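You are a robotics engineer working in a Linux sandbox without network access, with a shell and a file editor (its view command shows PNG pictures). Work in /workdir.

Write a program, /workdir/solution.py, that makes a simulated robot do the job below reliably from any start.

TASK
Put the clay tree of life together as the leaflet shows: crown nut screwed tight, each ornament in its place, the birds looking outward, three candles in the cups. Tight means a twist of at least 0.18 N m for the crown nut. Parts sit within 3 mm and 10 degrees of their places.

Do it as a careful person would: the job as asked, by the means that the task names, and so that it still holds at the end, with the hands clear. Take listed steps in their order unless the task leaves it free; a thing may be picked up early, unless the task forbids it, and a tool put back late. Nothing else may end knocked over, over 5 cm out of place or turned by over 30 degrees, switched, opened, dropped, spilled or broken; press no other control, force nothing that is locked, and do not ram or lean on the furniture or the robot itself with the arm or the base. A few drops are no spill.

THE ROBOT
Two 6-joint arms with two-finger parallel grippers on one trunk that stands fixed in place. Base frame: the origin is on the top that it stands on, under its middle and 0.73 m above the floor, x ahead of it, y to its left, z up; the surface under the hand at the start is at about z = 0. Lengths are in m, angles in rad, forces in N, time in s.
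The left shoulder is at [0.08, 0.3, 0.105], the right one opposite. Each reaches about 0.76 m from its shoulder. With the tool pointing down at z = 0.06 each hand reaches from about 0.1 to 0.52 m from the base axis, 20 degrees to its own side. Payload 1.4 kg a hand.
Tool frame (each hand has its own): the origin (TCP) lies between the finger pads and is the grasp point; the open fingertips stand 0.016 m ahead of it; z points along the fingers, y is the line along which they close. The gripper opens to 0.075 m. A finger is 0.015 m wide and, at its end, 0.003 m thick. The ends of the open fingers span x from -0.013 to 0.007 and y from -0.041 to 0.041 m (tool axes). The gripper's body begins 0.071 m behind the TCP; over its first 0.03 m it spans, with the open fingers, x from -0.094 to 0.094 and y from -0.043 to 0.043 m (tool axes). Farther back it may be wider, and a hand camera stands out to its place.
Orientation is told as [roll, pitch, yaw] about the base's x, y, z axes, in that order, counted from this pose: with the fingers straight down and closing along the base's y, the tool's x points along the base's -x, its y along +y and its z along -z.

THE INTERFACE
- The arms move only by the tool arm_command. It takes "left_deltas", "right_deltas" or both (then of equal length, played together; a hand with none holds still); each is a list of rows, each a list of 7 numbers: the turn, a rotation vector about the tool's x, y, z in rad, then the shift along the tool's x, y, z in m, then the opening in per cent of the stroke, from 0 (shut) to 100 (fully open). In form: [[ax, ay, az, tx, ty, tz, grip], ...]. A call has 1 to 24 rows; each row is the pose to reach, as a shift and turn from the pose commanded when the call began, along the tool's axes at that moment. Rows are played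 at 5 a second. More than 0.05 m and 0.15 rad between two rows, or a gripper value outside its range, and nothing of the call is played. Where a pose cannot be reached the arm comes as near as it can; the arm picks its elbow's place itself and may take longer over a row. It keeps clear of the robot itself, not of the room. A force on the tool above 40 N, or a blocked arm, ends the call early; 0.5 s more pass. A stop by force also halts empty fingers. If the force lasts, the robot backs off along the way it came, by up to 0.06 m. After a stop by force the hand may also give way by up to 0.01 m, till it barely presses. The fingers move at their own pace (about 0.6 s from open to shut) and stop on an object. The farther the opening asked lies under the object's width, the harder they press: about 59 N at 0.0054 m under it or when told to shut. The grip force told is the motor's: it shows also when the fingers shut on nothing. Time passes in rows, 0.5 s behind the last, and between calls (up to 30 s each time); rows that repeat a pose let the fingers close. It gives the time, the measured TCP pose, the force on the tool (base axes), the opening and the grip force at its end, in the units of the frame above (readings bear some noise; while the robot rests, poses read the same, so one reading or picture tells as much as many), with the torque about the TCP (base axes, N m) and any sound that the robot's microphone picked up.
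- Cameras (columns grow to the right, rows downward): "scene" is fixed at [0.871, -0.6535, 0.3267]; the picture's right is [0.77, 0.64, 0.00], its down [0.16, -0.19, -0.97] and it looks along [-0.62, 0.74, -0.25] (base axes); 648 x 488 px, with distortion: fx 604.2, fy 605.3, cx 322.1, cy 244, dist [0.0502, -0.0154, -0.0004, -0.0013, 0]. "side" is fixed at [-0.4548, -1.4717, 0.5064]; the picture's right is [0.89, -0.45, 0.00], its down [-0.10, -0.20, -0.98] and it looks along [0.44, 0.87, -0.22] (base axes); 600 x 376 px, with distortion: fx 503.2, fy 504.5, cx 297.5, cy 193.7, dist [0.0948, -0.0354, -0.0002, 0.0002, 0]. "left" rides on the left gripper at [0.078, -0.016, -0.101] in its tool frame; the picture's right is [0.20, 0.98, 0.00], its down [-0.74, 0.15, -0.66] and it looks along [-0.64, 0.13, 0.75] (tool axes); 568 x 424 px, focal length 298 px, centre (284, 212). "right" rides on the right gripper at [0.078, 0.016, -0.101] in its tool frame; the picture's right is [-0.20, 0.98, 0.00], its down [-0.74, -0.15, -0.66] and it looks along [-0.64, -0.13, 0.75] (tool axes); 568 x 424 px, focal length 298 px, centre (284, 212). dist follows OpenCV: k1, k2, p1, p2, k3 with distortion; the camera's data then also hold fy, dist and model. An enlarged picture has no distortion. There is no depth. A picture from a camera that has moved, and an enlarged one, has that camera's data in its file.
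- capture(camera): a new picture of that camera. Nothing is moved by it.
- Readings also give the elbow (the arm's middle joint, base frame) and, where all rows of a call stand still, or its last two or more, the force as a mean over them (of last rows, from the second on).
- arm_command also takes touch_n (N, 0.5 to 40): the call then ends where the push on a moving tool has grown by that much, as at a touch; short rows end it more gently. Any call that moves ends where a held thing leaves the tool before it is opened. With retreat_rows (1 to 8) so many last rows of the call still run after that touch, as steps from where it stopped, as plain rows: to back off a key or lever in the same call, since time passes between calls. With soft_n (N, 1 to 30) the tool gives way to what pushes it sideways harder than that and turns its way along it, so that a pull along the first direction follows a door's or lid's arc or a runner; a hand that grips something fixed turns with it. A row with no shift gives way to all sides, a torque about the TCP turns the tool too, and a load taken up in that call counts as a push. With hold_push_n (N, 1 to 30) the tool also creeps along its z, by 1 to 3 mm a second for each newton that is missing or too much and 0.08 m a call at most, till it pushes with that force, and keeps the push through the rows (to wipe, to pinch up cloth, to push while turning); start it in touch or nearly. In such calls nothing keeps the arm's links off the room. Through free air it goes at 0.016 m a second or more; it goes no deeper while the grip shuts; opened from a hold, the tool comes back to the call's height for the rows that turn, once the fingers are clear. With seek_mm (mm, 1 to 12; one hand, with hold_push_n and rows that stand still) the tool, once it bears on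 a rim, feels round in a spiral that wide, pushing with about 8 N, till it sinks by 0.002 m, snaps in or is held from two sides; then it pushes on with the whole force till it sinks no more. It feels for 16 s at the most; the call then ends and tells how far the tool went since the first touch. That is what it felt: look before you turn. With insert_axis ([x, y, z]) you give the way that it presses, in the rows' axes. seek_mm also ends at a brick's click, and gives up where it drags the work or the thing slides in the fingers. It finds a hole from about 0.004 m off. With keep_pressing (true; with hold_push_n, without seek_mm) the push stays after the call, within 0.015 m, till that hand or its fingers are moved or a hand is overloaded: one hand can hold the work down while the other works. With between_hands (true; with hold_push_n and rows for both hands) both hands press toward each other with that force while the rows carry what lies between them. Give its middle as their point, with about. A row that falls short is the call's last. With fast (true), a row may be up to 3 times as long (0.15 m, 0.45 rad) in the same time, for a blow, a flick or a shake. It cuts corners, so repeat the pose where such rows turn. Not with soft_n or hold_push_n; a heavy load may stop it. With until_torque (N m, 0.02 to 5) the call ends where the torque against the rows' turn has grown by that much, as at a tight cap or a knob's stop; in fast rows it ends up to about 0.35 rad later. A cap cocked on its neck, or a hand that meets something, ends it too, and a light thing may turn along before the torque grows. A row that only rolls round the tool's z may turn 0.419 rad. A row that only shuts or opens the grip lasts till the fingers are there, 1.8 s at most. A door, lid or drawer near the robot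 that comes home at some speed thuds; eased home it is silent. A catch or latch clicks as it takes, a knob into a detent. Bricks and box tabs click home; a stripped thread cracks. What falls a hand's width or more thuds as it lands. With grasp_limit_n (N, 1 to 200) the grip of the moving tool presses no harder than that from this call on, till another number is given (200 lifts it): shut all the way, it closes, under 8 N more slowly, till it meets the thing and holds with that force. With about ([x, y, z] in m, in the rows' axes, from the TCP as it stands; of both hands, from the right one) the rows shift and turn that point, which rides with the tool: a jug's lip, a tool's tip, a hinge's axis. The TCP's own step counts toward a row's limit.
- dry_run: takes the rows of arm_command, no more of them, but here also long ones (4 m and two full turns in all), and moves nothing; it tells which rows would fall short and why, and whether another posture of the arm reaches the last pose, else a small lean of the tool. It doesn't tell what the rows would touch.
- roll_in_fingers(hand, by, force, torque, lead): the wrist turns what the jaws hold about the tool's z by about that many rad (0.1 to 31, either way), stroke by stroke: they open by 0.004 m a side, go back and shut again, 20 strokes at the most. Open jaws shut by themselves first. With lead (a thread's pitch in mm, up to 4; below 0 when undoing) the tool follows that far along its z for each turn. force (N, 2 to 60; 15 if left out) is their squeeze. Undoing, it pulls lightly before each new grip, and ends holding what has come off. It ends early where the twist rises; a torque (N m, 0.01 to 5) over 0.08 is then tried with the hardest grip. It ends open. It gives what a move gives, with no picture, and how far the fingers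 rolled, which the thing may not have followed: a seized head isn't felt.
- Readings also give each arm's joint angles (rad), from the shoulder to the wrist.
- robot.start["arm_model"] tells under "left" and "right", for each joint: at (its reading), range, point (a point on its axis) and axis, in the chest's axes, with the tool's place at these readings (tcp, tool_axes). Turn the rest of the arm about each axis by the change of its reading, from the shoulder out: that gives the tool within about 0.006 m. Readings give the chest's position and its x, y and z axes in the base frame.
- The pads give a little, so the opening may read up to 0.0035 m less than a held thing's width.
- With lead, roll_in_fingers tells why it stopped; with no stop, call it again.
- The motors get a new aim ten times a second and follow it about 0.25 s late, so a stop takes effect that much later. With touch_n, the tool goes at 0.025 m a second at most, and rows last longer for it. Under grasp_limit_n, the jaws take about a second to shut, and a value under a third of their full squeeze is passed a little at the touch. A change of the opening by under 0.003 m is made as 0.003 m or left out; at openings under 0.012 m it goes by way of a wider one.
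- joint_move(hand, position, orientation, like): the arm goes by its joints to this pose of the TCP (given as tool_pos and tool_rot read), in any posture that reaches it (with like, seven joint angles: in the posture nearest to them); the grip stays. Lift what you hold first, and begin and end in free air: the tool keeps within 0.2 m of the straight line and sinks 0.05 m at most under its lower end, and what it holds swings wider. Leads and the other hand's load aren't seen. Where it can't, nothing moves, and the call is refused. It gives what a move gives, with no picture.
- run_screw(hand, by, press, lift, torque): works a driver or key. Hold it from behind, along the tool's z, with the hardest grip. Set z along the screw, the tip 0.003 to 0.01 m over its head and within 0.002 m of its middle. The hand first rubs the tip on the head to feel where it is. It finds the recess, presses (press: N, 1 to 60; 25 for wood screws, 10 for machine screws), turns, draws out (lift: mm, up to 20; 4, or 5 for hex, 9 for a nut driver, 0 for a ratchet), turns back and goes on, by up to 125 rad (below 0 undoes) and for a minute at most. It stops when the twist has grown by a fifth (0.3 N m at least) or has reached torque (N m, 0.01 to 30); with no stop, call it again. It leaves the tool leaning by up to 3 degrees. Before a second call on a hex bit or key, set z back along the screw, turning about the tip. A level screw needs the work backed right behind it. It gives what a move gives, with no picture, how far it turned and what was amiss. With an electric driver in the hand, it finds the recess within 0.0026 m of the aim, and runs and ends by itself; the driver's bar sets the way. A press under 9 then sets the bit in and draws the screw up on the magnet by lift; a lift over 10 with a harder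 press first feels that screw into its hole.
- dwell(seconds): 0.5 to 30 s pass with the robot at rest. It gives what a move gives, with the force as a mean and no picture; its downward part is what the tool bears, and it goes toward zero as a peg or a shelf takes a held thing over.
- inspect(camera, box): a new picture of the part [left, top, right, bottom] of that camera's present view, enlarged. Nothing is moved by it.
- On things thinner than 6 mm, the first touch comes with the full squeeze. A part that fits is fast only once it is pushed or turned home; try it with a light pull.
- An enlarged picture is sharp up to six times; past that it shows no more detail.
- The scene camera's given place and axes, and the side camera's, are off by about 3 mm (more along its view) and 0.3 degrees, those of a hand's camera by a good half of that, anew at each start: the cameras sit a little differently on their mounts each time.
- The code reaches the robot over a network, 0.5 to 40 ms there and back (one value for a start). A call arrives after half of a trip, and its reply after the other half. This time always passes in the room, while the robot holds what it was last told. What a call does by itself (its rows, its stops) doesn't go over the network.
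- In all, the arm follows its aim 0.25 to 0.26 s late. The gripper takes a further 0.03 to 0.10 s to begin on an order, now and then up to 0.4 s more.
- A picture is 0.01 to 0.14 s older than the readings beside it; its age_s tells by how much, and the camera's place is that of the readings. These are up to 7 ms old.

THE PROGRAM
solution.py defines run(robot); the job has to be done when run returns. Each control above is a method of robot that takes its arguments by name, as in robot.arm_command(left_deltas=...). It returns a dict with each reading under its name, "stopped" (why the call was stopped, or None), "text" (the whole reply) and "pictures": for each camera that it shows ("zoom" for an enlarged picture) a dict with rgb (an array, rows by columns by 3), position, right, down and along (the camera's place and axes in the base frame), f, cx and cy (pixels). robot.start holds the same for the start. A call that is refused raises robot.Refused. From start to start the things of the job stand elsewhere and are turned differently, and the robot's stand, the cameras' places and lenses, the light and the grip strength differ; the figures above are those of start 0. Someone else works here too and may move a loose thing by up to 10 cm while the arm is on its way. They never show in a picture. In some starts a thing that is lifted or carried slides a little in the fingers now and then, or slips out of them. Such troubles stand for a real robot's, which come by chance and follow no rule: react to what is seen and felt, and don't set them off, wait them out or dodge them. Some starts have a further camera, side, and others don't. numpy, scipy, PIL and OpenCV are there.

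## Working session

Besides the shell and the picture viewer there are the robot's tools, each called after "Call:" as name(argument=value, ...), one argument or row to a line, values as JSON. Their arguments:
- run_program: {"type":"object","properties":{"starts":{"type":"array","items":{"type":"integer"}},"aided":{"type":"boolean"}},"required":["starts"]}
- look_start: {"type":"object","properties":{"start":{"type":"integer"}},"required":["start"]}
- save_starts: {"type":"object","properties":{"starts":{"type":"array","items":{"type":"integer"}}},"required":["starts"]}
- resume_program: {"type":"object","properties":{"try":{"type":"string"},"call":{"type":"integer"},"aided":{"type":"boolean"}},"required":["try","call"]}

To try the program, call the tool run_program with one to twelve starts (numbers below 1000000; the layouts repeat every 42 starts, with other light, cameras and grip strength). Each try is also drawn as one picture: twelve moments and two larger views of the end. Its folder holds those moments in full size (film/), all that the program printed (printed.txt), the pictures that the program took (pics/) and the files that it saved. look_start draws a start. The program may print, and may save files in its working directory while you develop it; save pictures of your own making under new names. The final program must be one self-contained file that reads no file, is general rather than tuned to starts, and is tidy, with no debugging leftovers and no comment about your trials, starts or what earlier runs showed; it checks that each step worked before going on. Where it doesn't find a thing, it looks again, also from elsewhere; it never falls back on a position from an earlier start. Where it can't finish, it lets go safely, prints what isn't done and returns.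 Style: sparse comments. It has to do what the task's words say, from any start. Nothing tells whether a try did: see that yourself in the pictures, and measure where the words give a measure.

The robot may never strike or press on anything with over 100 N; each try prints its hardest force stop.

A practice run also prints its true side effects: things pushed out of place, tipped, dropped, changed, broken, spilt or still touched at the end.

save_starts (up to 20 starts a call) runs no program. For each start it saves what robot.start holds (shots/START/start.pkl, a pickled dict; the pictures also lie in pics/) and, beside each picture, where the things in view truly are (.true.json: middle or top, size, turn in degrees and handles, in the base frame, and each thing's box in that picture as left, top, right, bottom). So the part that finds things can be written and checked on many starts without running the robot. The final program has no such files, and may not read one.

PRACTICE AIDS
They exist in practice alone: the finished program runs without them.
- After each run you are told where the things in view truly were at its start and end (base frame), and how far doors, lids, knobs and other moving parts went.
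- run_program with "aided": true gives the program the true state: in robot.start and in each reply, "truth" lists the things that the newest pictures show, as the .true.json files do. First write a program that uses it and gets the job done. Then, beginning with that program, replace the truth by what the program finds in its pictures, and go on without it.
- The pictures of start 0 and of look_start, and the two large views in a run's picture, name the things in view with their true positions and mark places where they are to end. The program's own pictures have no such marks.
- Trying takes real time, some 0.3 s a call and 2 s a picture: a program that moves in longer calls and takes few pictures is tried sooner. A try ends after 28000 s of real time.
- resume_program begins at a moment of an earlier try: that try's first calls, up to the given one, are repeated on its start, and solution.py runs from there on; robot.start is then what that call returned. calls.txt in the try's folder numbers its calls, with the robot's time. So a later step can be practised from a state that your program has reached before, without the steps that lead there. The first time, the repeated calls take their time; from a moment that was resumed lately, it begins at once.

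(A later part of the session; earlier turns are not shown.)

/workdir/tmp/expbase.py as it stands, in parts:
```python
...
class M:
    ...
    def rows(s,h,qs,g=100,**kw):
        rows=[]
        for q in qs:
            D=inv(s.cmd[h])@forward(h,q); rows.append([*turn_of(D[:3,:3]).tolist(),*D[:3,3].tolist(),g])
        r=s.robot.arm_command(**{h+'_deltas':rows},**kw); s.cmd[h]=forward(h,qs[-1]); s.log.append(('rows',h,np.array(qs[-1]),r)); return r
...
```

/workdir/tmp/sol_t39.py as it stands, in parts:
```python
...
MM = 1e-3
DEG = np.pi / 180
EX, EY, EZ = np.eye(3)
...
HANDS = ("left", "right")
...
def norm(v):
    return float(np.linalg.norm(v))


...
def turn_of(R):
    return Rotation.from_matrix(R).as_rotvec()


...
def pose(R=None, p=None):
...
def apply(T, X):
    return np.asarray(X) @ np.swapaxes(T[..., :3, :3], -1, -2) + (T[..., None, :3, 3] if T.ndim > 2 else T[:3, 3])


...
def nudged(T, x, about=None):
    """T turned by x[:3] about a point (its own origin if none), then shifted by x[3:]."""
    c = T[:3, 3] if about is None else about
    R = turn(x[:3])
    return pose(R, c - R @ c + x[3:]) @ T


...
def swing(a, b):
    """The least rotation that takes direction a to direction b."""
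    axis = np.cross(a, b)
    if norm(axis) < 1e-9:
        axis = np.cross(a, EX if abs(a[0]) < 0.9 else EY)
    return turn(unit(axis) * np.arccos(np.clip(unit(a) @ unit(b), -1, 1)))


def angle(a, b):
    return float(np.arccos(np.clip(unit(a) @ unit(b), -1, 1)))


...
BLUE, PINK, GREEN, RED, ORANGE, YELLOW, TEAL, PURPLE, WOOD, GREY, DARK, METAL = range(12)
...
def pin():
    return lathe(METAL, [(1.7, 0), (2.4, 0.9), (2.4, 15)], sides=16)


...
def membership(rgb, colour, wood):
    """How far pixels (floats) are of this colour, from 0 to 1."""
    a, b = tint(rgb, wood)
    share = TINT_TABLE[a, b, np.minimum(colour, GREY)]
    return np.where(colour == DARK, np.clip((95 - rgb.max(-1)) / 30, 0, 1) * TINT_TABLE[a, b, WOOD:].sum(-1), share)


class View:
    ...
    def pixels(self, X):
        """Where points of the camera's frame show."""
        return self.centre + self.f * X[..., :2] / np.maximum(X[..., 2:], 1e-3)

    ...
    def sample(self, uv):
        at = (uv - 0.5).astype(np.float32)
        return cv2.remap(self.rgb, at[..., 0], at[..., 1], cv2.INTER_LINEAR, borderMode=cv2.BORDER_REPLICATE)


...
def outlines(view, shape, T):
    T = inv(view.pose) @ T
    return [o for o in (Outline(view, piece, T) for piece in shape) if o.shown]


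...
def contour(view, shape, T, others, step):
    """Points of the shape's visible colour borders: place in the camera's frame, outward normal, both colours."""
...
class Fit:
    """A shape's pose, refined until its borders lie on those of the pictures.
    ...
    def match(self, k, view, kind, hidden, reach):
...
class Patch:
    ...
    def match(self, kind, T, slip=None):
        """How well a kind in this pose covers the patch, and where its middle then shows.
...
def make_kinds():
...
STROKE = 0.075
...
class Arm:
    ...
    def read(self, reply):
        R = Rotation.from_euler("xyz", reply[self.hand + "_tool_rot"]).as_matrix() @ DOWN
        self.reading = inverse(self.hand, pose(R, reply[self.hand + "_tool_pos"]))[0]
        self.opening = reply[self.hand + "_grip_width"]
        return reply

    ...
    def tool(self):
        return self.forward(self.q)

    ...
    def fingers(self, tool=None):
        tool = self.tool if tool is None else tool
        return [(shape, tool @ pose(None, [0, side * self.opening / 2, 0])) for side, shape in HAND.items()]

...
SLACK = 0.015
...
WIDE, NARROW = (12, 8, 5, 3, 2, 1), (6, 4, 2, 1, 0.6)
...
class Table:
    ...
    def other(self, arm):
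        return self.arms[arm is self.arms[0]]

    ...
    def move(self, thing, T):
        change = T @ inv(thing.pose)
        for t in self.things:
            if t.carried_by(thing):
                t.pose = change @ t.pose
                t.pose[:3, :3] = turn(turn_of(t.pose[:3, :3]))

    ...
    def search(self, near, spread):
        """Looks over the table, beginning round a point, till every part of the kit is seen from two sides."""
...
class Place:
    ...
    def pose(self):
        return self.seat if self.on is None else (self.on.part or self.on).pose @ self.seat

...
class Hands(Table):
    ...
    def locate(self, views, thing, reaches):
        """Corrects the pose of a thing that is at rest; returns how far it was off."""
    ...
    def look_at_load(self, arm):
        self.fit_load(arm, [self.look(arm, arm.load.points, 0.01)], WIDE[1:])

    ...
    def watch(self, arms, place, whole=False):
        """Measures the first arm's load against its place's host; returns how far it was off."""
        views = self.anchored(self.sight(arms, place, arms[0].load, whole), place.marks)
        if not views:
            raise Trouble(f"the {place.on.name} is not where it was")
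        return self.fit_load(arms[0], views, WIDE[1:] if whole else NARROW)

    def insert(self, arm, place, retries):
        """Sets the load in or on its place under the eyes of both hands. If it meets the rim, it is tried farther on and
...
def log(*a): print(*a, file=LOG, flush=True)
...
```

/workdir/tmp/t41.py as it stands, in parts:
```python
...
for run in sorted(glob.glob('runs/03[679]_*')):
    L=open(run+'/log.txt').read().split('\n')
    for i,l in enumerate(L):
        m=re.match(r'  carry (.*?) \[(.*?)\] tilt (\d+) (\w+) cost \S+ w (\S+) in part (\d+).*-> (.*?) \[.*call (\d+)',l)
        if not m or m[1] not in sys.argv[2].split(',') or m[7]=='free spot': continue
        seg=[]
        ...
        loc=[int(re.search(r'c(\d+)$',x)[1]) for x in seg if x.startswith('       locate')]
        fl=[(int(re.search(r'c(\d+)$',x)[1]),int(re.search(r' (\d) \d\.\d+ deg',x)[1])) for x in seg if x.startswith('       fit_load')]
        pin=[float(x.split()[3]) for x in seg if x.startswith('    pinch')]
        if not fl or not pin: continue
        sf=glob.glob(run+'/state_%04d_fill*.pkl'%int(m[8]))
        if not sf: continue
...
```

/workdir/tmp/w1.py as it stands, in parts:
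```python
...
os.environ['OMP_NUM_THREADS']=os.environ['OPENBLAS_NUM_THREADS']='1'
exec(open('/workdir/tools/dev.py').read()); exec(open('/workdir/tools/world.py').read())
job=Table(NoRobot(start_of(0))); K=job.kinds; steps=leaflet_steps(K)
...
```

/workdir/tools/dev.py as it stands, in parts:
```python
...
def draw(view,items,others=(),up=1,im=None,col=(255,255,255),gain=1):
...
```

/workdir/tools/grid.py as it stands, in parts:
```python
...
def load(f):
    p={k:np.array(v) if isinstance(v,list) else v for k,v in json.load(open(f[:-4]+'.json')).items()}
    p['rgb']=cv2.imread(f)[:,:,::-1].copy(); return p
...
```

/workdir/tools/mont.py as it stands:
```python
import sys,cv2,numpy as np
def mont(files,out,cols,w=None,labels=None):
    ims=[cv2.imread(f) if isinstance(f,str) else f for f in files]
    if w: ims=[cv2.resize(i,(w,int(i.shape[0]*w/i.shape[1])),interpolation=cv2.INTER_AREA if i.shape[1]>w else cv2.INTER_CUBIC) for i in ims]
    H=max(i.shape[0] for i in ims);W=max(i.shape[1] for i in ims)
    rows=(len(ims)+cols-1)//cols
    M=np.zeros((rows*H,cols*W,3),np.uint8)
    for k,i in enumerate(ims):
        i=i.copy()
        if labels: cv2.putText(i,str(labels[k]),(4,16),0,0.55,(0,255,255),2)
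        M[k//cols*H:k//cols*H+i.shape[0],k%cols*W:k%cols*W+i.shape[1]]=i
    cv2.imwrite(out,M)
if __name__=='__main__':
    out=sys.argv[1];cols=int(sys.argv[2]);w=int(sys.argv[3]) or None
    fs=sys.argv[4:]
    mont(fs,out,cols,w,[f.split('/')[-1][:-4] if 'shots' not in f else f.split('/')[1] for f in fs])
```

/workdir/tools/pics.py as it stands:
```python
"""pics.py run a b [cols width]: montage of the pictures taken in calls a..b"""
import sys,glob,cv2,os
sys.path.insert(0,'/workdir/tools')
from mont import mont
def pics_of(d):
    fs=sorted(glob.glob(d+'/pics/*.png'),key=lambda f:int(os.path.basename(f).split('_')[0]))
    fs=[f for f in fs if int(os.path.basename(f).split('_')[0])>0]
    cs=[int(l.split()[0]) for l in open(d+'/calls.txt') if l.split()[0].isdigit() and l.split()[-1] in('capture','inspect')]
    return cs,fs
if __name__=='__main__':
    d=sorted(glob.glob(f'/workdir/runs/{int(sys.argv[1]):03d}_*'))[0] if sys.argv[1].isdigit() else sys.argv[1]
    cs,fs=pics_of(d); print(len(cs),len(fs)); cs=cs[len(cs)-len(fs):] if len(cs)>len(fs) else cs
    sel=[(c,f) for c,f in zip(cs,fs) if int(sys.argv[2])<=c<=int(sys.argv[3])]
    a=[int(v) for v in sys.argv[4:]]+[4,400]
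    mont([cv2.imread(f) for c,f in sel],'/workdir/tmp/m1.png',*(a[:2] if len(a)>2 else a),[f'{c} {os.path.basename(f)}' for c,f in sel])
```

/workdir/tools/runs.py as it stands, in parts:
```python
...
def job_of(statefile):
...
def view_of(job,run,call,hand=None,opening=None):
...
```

View /workdir/tmp/m1.png

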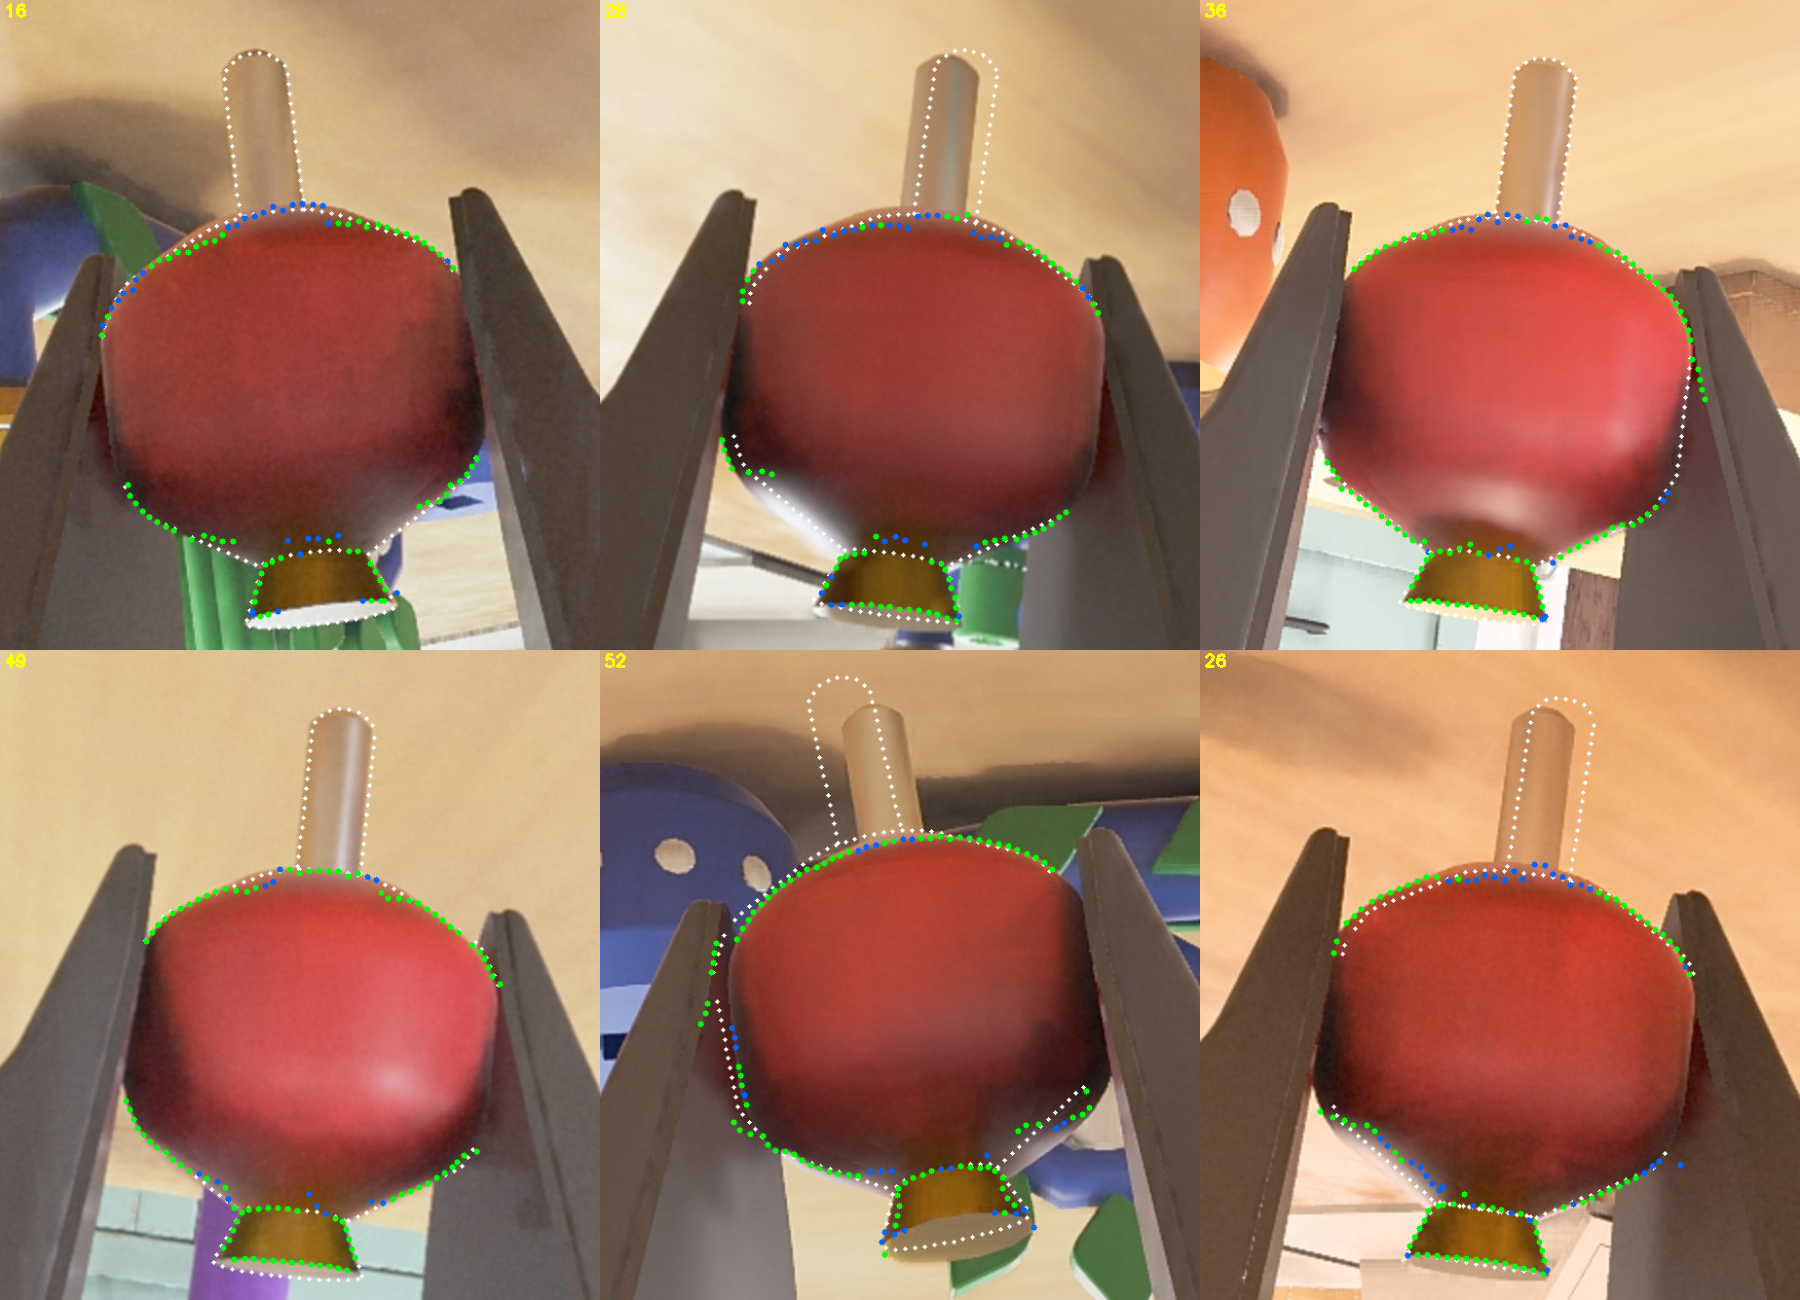

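```bash
cd /workdir && cat > tools/replay.py <<'E'
"""replay.py 'run glob' kinds out.pkl [draw regex]: re-runs the in-hand fits of logged insertions on their pictures"""
exec(open('/workdir/tools/dev.py').read()); exec(open('/workdir/tools/runs.py').read())
import re
if os.environ.get('PATCH'): exec(open(os.environ['PATCH']).read())
_k=make_kinds(); make_kinds=lambda: _k
out=[]; ims=[]; names=[]; want=sys.argv[4] if len(sys.argv)>4 else None
for run in sorted(glob.glob(sys.argv[1])):
    L=open(run+'/log.txt').read().split('\n')
    for i,l in enumerate(L):
        m=re.match(r'  carry (.*?) \[(.*?)\] tilt (\d+) (\w+) cost \S+ w (\S+) in part (\d+).*-> (.*?) \[.*call (\d+)',l)
        if not m or not re.search(sys.argv[2],m[1]) or m[7] in('free spot','foot'): continue
        tag=f'{run.split("start")[1]}:{m[8]}'
        if want and not re.fullmatch(want,tag): continue
        seg=[]; bad=False
        for x in L[i+1:]:
            bad='TROUBLE' in x
            if re.match(r'[A-Z]',x) or bad: break
            seg.append(x)
        cn=lambda x:int(re.search(r'c(\d+)$',x)[1])
        loc=[cn(x) for x in seg if x.startswith('       locate')]; pin=[float(x.split()[3]) for x in seg if x.startswith('    pinch')]
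        sf=glob.glob(run+'/state_%04d_fill*.pkl'%int(m[8]))
        if not pin or not sf: continue
        job=job_of(sf[0]); hand=HANDS.index(m[4]); arm=job.arms[hand]; eye=job.other(arm); c=np.array(m[2].split(),float)/1e3; eye.opening=STROKE
        thing=min(job.things,key=lambda t:norm(t.centre-c)); place=job.named[m[7]]; rows=[]
        try:
            views=[]
            for k,cc in enumerate(dict.fromkeys(loc)):
                v=view_of(job,run,cc,hand,float(m[5])/1e3+SLACK)
                if views: views[-1].slack=0.0015
                views=views[-1:]+[v]; job.locate(views,thing,NARROW if k else WIDE)
            held=inv(arm.tool)@thing.pose; mid=apply(held,thing.kind.centre)
            if thing.kind.round: held=nudged(held,np.r_[turn_of(swing(held[:3,2],held[:3,2]*[1,0,1])),0,0,0],mid); held[1,3]-=mid[1]
            arm.load,arm.held,arm.opening=thing,held,pin[0]/1e3; arm.pinched=held.copy()
            arms=[arm]; whole=False; done=set(); stage='lift'; last=[]
            _fit=job.fit
            def fit(views,t,*a,**k):
                f=_fit(views,t,*a,**k)
                if t is thing: last.append((f,views))
                return f
            job.fit=fit
            for x in seg:
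                if x.startswith('    post'): arms=[arm,eye][:int(x.split()[1])]; whole=True; stage='whole'
                if x.startswith('    descend'): stage='in'
                if x.startswith('    bear') and stage in('in','whole') and not whole and float(x.split()[1])>place.depth*1e3: stage='over'
                if x.startswith('       fit_load') and cn(x) not in done:
                    done.add(cn(x)); n=len(arms) if stage!='lift' else 1
                    vs=[view_of(job,run,cn(x)-n+1+k,HANDS.index(a.hand)) for k,a in enumerate(arms[:n])]
                    for v in vs: v.hands=[o for a in arms[:n] for shape,T in a.fingers() for o in outlines(v,shape,T)]
                    job.move(thing,arm.tool@arm.held); it=iter(vs); job.look=lambda *a,**k: next(it); last.clear()
                    off=job.look_at_load(arm) if stage=='lift' else job.watch(arms,place,whole); whole=False
                    f,fv=min(last,key=lambda p:norm(p[0].pose[:3,3]-thing.pose[:3,3]))
                    rows.append((stage,f.score,(thing.pose[:3,3]-place.pose[:3,3]-place.depth*EZ)*1e3,(arm.held[:3,3]-held[:3,3])*1e3,angle(thing.pose[:3,2],EZ)/DEG,angle(arm.held[:3,2],held[:3,2])/DEG))
                    if want:
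                        print(tag,cn(x),stage,'%.2f'%f.score,*rows[-1][2:4],'%.1f %.1f'%rows[-1][4:])
                        for v in fv: ims.append(draw(v,[(thing.kind.shape,thing.pose)],gain=1.3)); names.append(f'{tag} {cn(x)} {stage} {f.score:.2f}')
        except (Trouble,ValueError) as e: print(tag,'!',e)
        out.append(dict(tag=tag,kind=m[1],tilt=int(m[6]),rows=rows,bad=bad,descents=sum(x.startswith('    descend') for x in seg)))
pickle.dump(out,open(sys.argv[3],'wb'))
if want: mont(ims[:20],'/workdir/tmp/m1.png',4,440,names[:20])
by={}
for c in out:
    r=c['rows']
    if len(r)>2 and r[-1][0]=='in' and not c['bad']:
        j=np.array([x[3] for x in r[1:]])
        by.setdefault(c['kind'],[]).append((np.hypot(*r[-1][2][:2]),np.linalg.norm(np.diff(j,axis=0),axis=1).max(),max(x[5] for x in r),np.mean([x[1] for x in r[1:]]),r[0][1]))
for k,v in by.items():
    v=np.array(v); P=lambda j,q=(50,90,100):np.percentile(v[:,j],q).round(2)
    print(k.ljust(14),len(v),'seen',P(0),'jump',P(1),'tilt',P(2),'score',P(3,(0,10,50)),'lift',P(4,(0,50)))
E
time python tools/replay.py 'runs/03[679]_*' pomegranate tmp/r0.pkl
```

```text
53:309 ! the pomegranate does not show in the fingers
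53:371 ! the pomegranate does not show in the fingers
107:493 ! the pomegranate does not show in the fingers
pomegranate    47 seen [0.74 2.78 5.69] jump [1.55 2.96 7.41] tilt [3.13 6.43 9.78] score [0.37 0.44 0.58] lift [0.3  0.51]
real	1m34.241s
user	1m41.167s
sys	0m0.633s
```

```bash
cd /workdir && python - <<'E'
import sys
sys.path.insert(0,'tools'); from ed import sub
sub('b','[(1.7, 0), (2.4, 0.9), (2.4, 15)]','[(1.7, 0), (2.5, 0.9), (2.5, 15)]')
sub('b','[(4.8, 15.3), (12.25, 18.7), (14, 21.6), (14, 31.65), (11.9, 35.1), (4, 40)]','[(6.2, 14.9), (12.7, 19), (14, 21.6), (14, 31.8), (12.4, 34.8), (4, 40)]')
sub('b','[(3.9, 40), (5.6, 44.05)]','[(3.9, 40), (5.65, 44.1)]')
E
python tools/replay.py 'runs/03[679]_*' pomegranate tmp/r1.pkl | tail -1 &
cd /workdir; cat > tmp/p2.py <<'E'
def joint_edges(strength, t, n):
    shifts = np.stack(np.meshgrid(t[1:-1], t[1:-1]), -1).reshape(-1, 2)
    shifts = shifts[np.linalg.norm(shifts, axis=1) <= t[-1]]
    k = np.round((n @ shifts.T - t[0]) / (t[1] - t[0])).astype(int)
    total = np.take_along_axis(strength, k, 1).sum(0) * (1 - 0.3 * (shifts ** 2).sum(1) / t[-1] ** 2)
    return strength * (np.abs(np.arange(len(t)) - k[:, [np.argmax(total)]]) <= 2)
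FAR=float(os.environ.get('FAR',5)); SAT=float(os.environ.get('SAT',40)); CAP=float(os.environ.get('CAP',0.8)); FING=int(os.environ.get('FING',0))
def find_borders(view, uv, n, inside, outside, reach, near=False):
    stride = max(1.0, reach / 14)
    half = int(np.ceil(reach / stride)) + 4
    t = np.arange(-half, half + 1) * stride
    rgb = view.sample(uv[:, None] + t[:, None] * n[:, None])
    own = membership(rgb, inside[:, None], view.wood)
    known = (outside >= 0) & (outside < WOOD) & (inside >= GREY)
    own[known] = 1 - membership(rgb[known], outside[known, None], view.wood)
    sums = np.cumsum(own, 1)
    drop = (2 * sums[:, 3:-3] - sums[:, :-6] - sums[:, 6:]) / 3
    mids = t[3:-3] + stride / 2
    change = np.linalg.norm(rgb[:, 5:-1] + rgb[:, 4:-2] - rgb[:, 3:-3] - rgb[:, 2:-4], axis=2) / 2
    metal = inside == METAL
    drop[metal] = joint_edges(np.minimum(change[metal] / SAT, CAP), t[3:-3], n[metal]) if near and metal.any() else 0
    k = np.argmax(drop * (1 - 0.4 * (mids / t[-1]) ** 2), 1)
    rows = np.arange(len(uv))
    at, clear = mids[k], drop[rows, k]
    if stride == 1:
        fine = np.arange(-3.5, 3.6, 0.5)
        rgb = view.sample(uv[:, None] + (at[:, None] + fine)[..., None] * n[:, None])
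        slope = ((rgb[:, 2:] - rgb[:, :-2]) ** 2).sum(2) ** 0.5
        j = 1 + np.argmax((slope * np.exp(-(fine[1:-1] / 3) ** 2))[:, 1:-1], 1)
        a, b, c = slope[rows, j - 1], slope[rows, j], slope[rows, j + 1]
        at = at + fine[j + 1] + 0.5 * np.clip((c - a) / np.maximum(4 * b - 2 * a - 2 * c, 1e-6), -1, 1)
    return at, np.clip(clear, 0, 1)
def match(self, k, view, kind, hidden, reach):
        scale = view.scale(apply(self.pose, kind.centre))
        X, n, inside, outside = contour(view, kind.shape, self.pose, hidden, np.clip(scale * kind.radius / 30, 2, 6))
        if FING and kind.name=='pomegranate':
            keep=outside!=DARK; X, n, inside, outside = X[keep], n[keep], inside[keep], outside[keep]
        if len(X) < 8:
            return []
        near=reach<=FAR
        reach = max(reach * MM * scale, 2.5)
        uv = view.pixels(X) + scale * self.slips[k, :2]
        at, clear = find_borders(view, uv, n, inside, outside, reach, near)
        slip = np.zeros((len(X), self.slips.size))
        slip[:, 3 * k:3 * k + 3] = scale * np.c_[n, np.ones(len(X))]
        return [(view, apply(inv(self.pose) @ view.pose, X), n, slip, (uv * n).sum(1) + at, clear, reach)]
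Fit.match=match
E
sleep 2; PATCH=tmp/p2.py python tools/replay.py 'runs/03[679]_*' pomegranate tmp/r2.pkl | tail -1 | sed 's/^/P2 /'; wait
(PATCH=tmp/p2.py FING=1 python tools/replay.py 'runs/03[679]_*' pomegranate tmp/r3.pkl | tail -1 | sed 's/^/FING /') & PATCH=tmp/p2.py FAR=3 python tools/replay.py 'runs/03[679]_*' pomegranate tmp/r4.pkl | tail -1 | sed 's/^/FAR3 /'; wait
```

```text
P2 pomegranate    49 seen [0.63 1.15 2.77] jump [1.38 2.36 7.42] tilt [ 2.48  5.82 15.24] score [0.41 0.54 0.62] lift [0.54 0.7 ]
pomegranate    49 seen [0.68 1.78 5.2 ] jump [1.54 3.19 7.46] tilt [2.72 6.15 9.86] score [0.37 0.52 0.6 ] lift [0.33 0.52]
FING pomegranate    49 seen [0.61 1.25 2.72] jump [1.48 2.72 7.45] tilt [ 2.78  5.48 14.86] score [0.49 0.58 0.66] lift [0.53 0.67]
FAR3 pomegranate    49 seen [0.6  1.32 5.85] jump [1.45 3.27 7.41] tilt [ 2.48  6.29 14.85] score [0.37 0.55 0.62] lift [0.54 0.69]
```

```bash
cd /workdir && python - <<'E'
import pickle,numpy as np
np.set_printoptions(precision=1,suppress=True,linewidth=200)
A=pickle.load(open('tmp/r0.pkl','rb')); B=pickle.load(open('tmp/r2.pkl','rb'))
for a,b in zip(A,B):
    r=b['rows']
    if b['bad'] or b['descents']>1 or r and (max(x[5] for x in r)>6 or np.hypot(*r[-1][2][:2])>1.5):
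        print(b['tag'],b['tilt'],'bad' if b['bad'] else '',b['descents'])
        for n,c in (('old',a),('new',b)): print('   ',n,' | '.join('%s %.2f %s %.0f'%(x[0][0],x[1],x[2][:2],x[5]) for x in c['rows'][1:8]))
E
PATCH=tmp/p2.py python tools/replay.py 'runs/039_start[89]*' pomegranate tmp/r5.pkl '80:192' | head -12
```

```text
53:224 40  1
    old w 0.48 [-5.4  1.4] 5 | o 0.36 [-0.2 -0.4] 4 | o 0.45 [-2.   0.6] 3 | o 0.51 [-0.9  0. ] 6 | o 0.41 [0.9 1. ] 4 | i 0.37 [-1.2  1. ] 4
    new w 0.59 [-2.7 -0.8] 5 | o 0.54 [ 2.4 -0.9] 5 | o 0.59 [-0.3 -0.5] 5 | o 0.62 [-0.9  0.6] 5 | o 0.55 [2.2 0.3] 6 | i 0.52 [0.3 0. ] 6
53:309 50 bad 0
    old 
    new 
62:154 40  1
    old w 0.56 [-3.   3.4] 3 | o 0.31 [ 1.8 -2.5] 6 | o 0.32 [2.6 0.4] 3 | o 0.35 [ 0.6 -2.6] 3 | i 0.31 [ 3.  -3.9] 3
    new w 0.58 [-3.   3.4] 3 | o 0.41 [-0.8  0. ] 4 | o 0.42 [-1.8  4.1] 2 | o 0.34 [ 0.8 -2.1] 3 | i 0.28 [-2.3  0.3] 15
62:191 40  1
    old w 0.64 [-2.6  0.5] 2 | o 0.56 [ 0.9 -1.6] 5 | o 0.54 [-0.   0.1] 3 | i 0.48 [ 0.4 -0.2] 7
    new w 0.67 [-1.4  1.3] 3 | o 0.64 [ 2.1 -0.9] 6 | o 0.59 [1.6 1.1] 6 | i 0.50 [-0.2 -0.5] 4
108:192 10 bad 0
    old 
    new 
65:175 10  2
    old w 0.58 [-2.1  0.7] 10 | o 0.47 [-0.6  0.5] 10 | i 0.43 [-0.4 -3.6] 10 | o 0.42 [ 1.3 -3. ] 10 | o 0.47 [ 1.6 -1.7] 10 | o 0.47 [-0.1 -0.8] 10 | i 0.43 [-0.1  0.2] 10
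    new w 0.55 [-2.   0.8] 10 | o 0.44 [-0.3  0.6] 10 | i 0.43 [-0.4 -3.6] 10 | o 0.44 [ 1.3 -3. ] 10 | o 0.46 [ 1.5 -1.7] 10 | o 0.41 [-0.1 -0.8] 10 | i 0.41 [0.3 0.3] 10
70:224 30  1
    old w 0.78 [8.  5.4] 1 | o 0.67 [9.2 3.3] 1 | o 0.79 [8.4 0.7] 1 | o 0.86 [ 0.2 -0.6] 1 | o 0.85 [-2.4  0.3] 1 | i 0.88 [-0.9  2.6] 1
    new w 0.80 [8.  5.4] 1 | o 0.72 [9.2 3.3] 1 | o 0.81 [8.5 0.8] 1 | o 0.85 [ 0.2 -0.6] 1 | o 0.86 [-2.3  0.3] 1 | i 0.82 [-0.8  2.6] 1
78:224 40 bad 2
    old w 0.51 [-0.7  0.2] 3 | o 0.49 [ 0.5 -0.9] 4 | o 0.43 [ 2.  -0.8] 2 | o 0.44 [-1.3 -1.2] 2 | o 0.45 [-2.7  2.5] 4 | i 0.40 [ 7.2 -4.7] 5 | o 0.44 [-3.   1.6] 3
    new w 0.62 [ 1.6 -1.6] 6 | o 0.61 [ 1.6 -1.7] 6 | o 0.60 [ 4.5 -2.7] 7 | o 0.57 [ 1.2 -3.2] 6 | o 0.56 [ 2.  -1.3] 7 | i 0.55 [ 8.2 -5.3] 6 | o 0.59 [ 0.5 -1.2] 6
79:341 60 bad 0
    old 
    new 
81:252 10 bad 0
    old 
    new 
107:230 10  3
    old w 0.71 [-2.6 -2.1] 5 | o 0.46 [-0.7  0.1] 5 | i 0.48 [-0.8 -1.9] 5 | o 0.49 [-0.7 -2. ] 5 | o 0.47 [-0.4 -0.8] 5 | i 0.51 [-1.9 -2.7] 5 | o 0.50 [1.1 1.2] 5
    new w 0.73 [-2.7 -2.1] 5 | o 0.58 [-0.6 -1.1] 5 | i 0.54 [-0.8 -3.5] 5 | o 0.53 [-0.7 -3. ] 5 | o 0.53 [-0.4 -2.6] 6 | i 0.56 [-1.8 -3.8] 5 | o 0.53 [1.2 0.3] 5
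107:352 40 bad 1
    old w 0.77 [-1.9 -2.7] 0 | o 0.80 [-1.2 -1.5] 0 | o 0.76 [-0.5 -0.6] 0 | i 0.82 [-0.2 -4.1] 0
    new w 0.79 [-2.  -2.7] 1 | o 0.84 [-1.2 -1.6] 0 | o 0.76 [-0.6 -0.6] 0 | i 0.83 [-0.4 -4.1] 0
109:256 50 bad 0
    old w 0.58 [-12.2   9. ] 5
    new w 0.72 [-11.8   9.7] 1
42:206 20  1
    old w 0.79 [-2.6  1. ] 2 | o 0.73 [-0.5 -0.9] 1 | i 0.68 [-1.5 -0.3] 1
    new w 0.81 [-2.6  1. ] 1 | o 0.71 [-0.6 -1.1] 2 | i 0.68 [-1.5 -0.3] 1
50:181 10 bad 0
    old 
    new 
80:192 30 bad 2
    old w 0.43 [-0.1 -1.1] 14 | o 0.34 [-0.1 -0.8] 11 | o 0.39 [-3.6 -2.1] 16 | o 0.43 [ 0.9 -0.2] 8 | o 0.36 [-2.9 -0.4] 13 | i 0.33 [-0.2  3.4] 18 | o 0.46 [-3.5 -1.1] 11
    new w 0.62 [3.6 3.3] 3 | o 0.66 [2.8 2.9] 2 | o 0.70 [0.7 3.8] 3 | o 0.65 [-0.2  3.5] 3 | o 0.69 [-0.2  5.2] 3 | i 0.54 [5.  8.3] 3 | o 0.58 [-3.3  3.1] 4
91:126 40 bad 0
    old 
    new 
80:192 203 lift 0.64 [118.07 201.7  -12.24] [ 0.3   0.16 -0.28] 3.2 2.9
80:192 207 whole 0.62 [ 3.55  3.33 21.68] [ 0.93  1.59 -2.48] 5.3 2.6
80:192 210 over 0.66 [2.81 2.87 4.29] [ 1.08  1.01 -2.02] 10.0 2.5
80:192 213 over 0.70 [0.71 3.79 5.32] [ 0.8   1.2  -2.23] 3.9 2.7
80:192 216 over 0.65 [-0.16  3.52  4.26] [ 0.97  0.93 -1.74] 6.3 2.9
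80:192 219 over 0.69 [-0.2   5.15  5.08] [ 0.75  0.56 -1.9 ] 5.8 2.7
80:192 226 in 0.54 [ 4.99  8.33 -1.06] [ 0.11  0.27 -2.27] 12.2 2.6
80:192 230 over 0.58 [-3.27  3.08  2.43] [ 1.97  1.04 -2.72] 3.7 3.7
80:192 233 over 0.65 [-1.18  3.8   5.03] [ 1.11  1.14 -2.06] 6.1 2.5
80:192 239 in 0.61 [ 4.07  8.88 -0.93] [ 0.53  1.26 -2.34] 8.7 2.7
```

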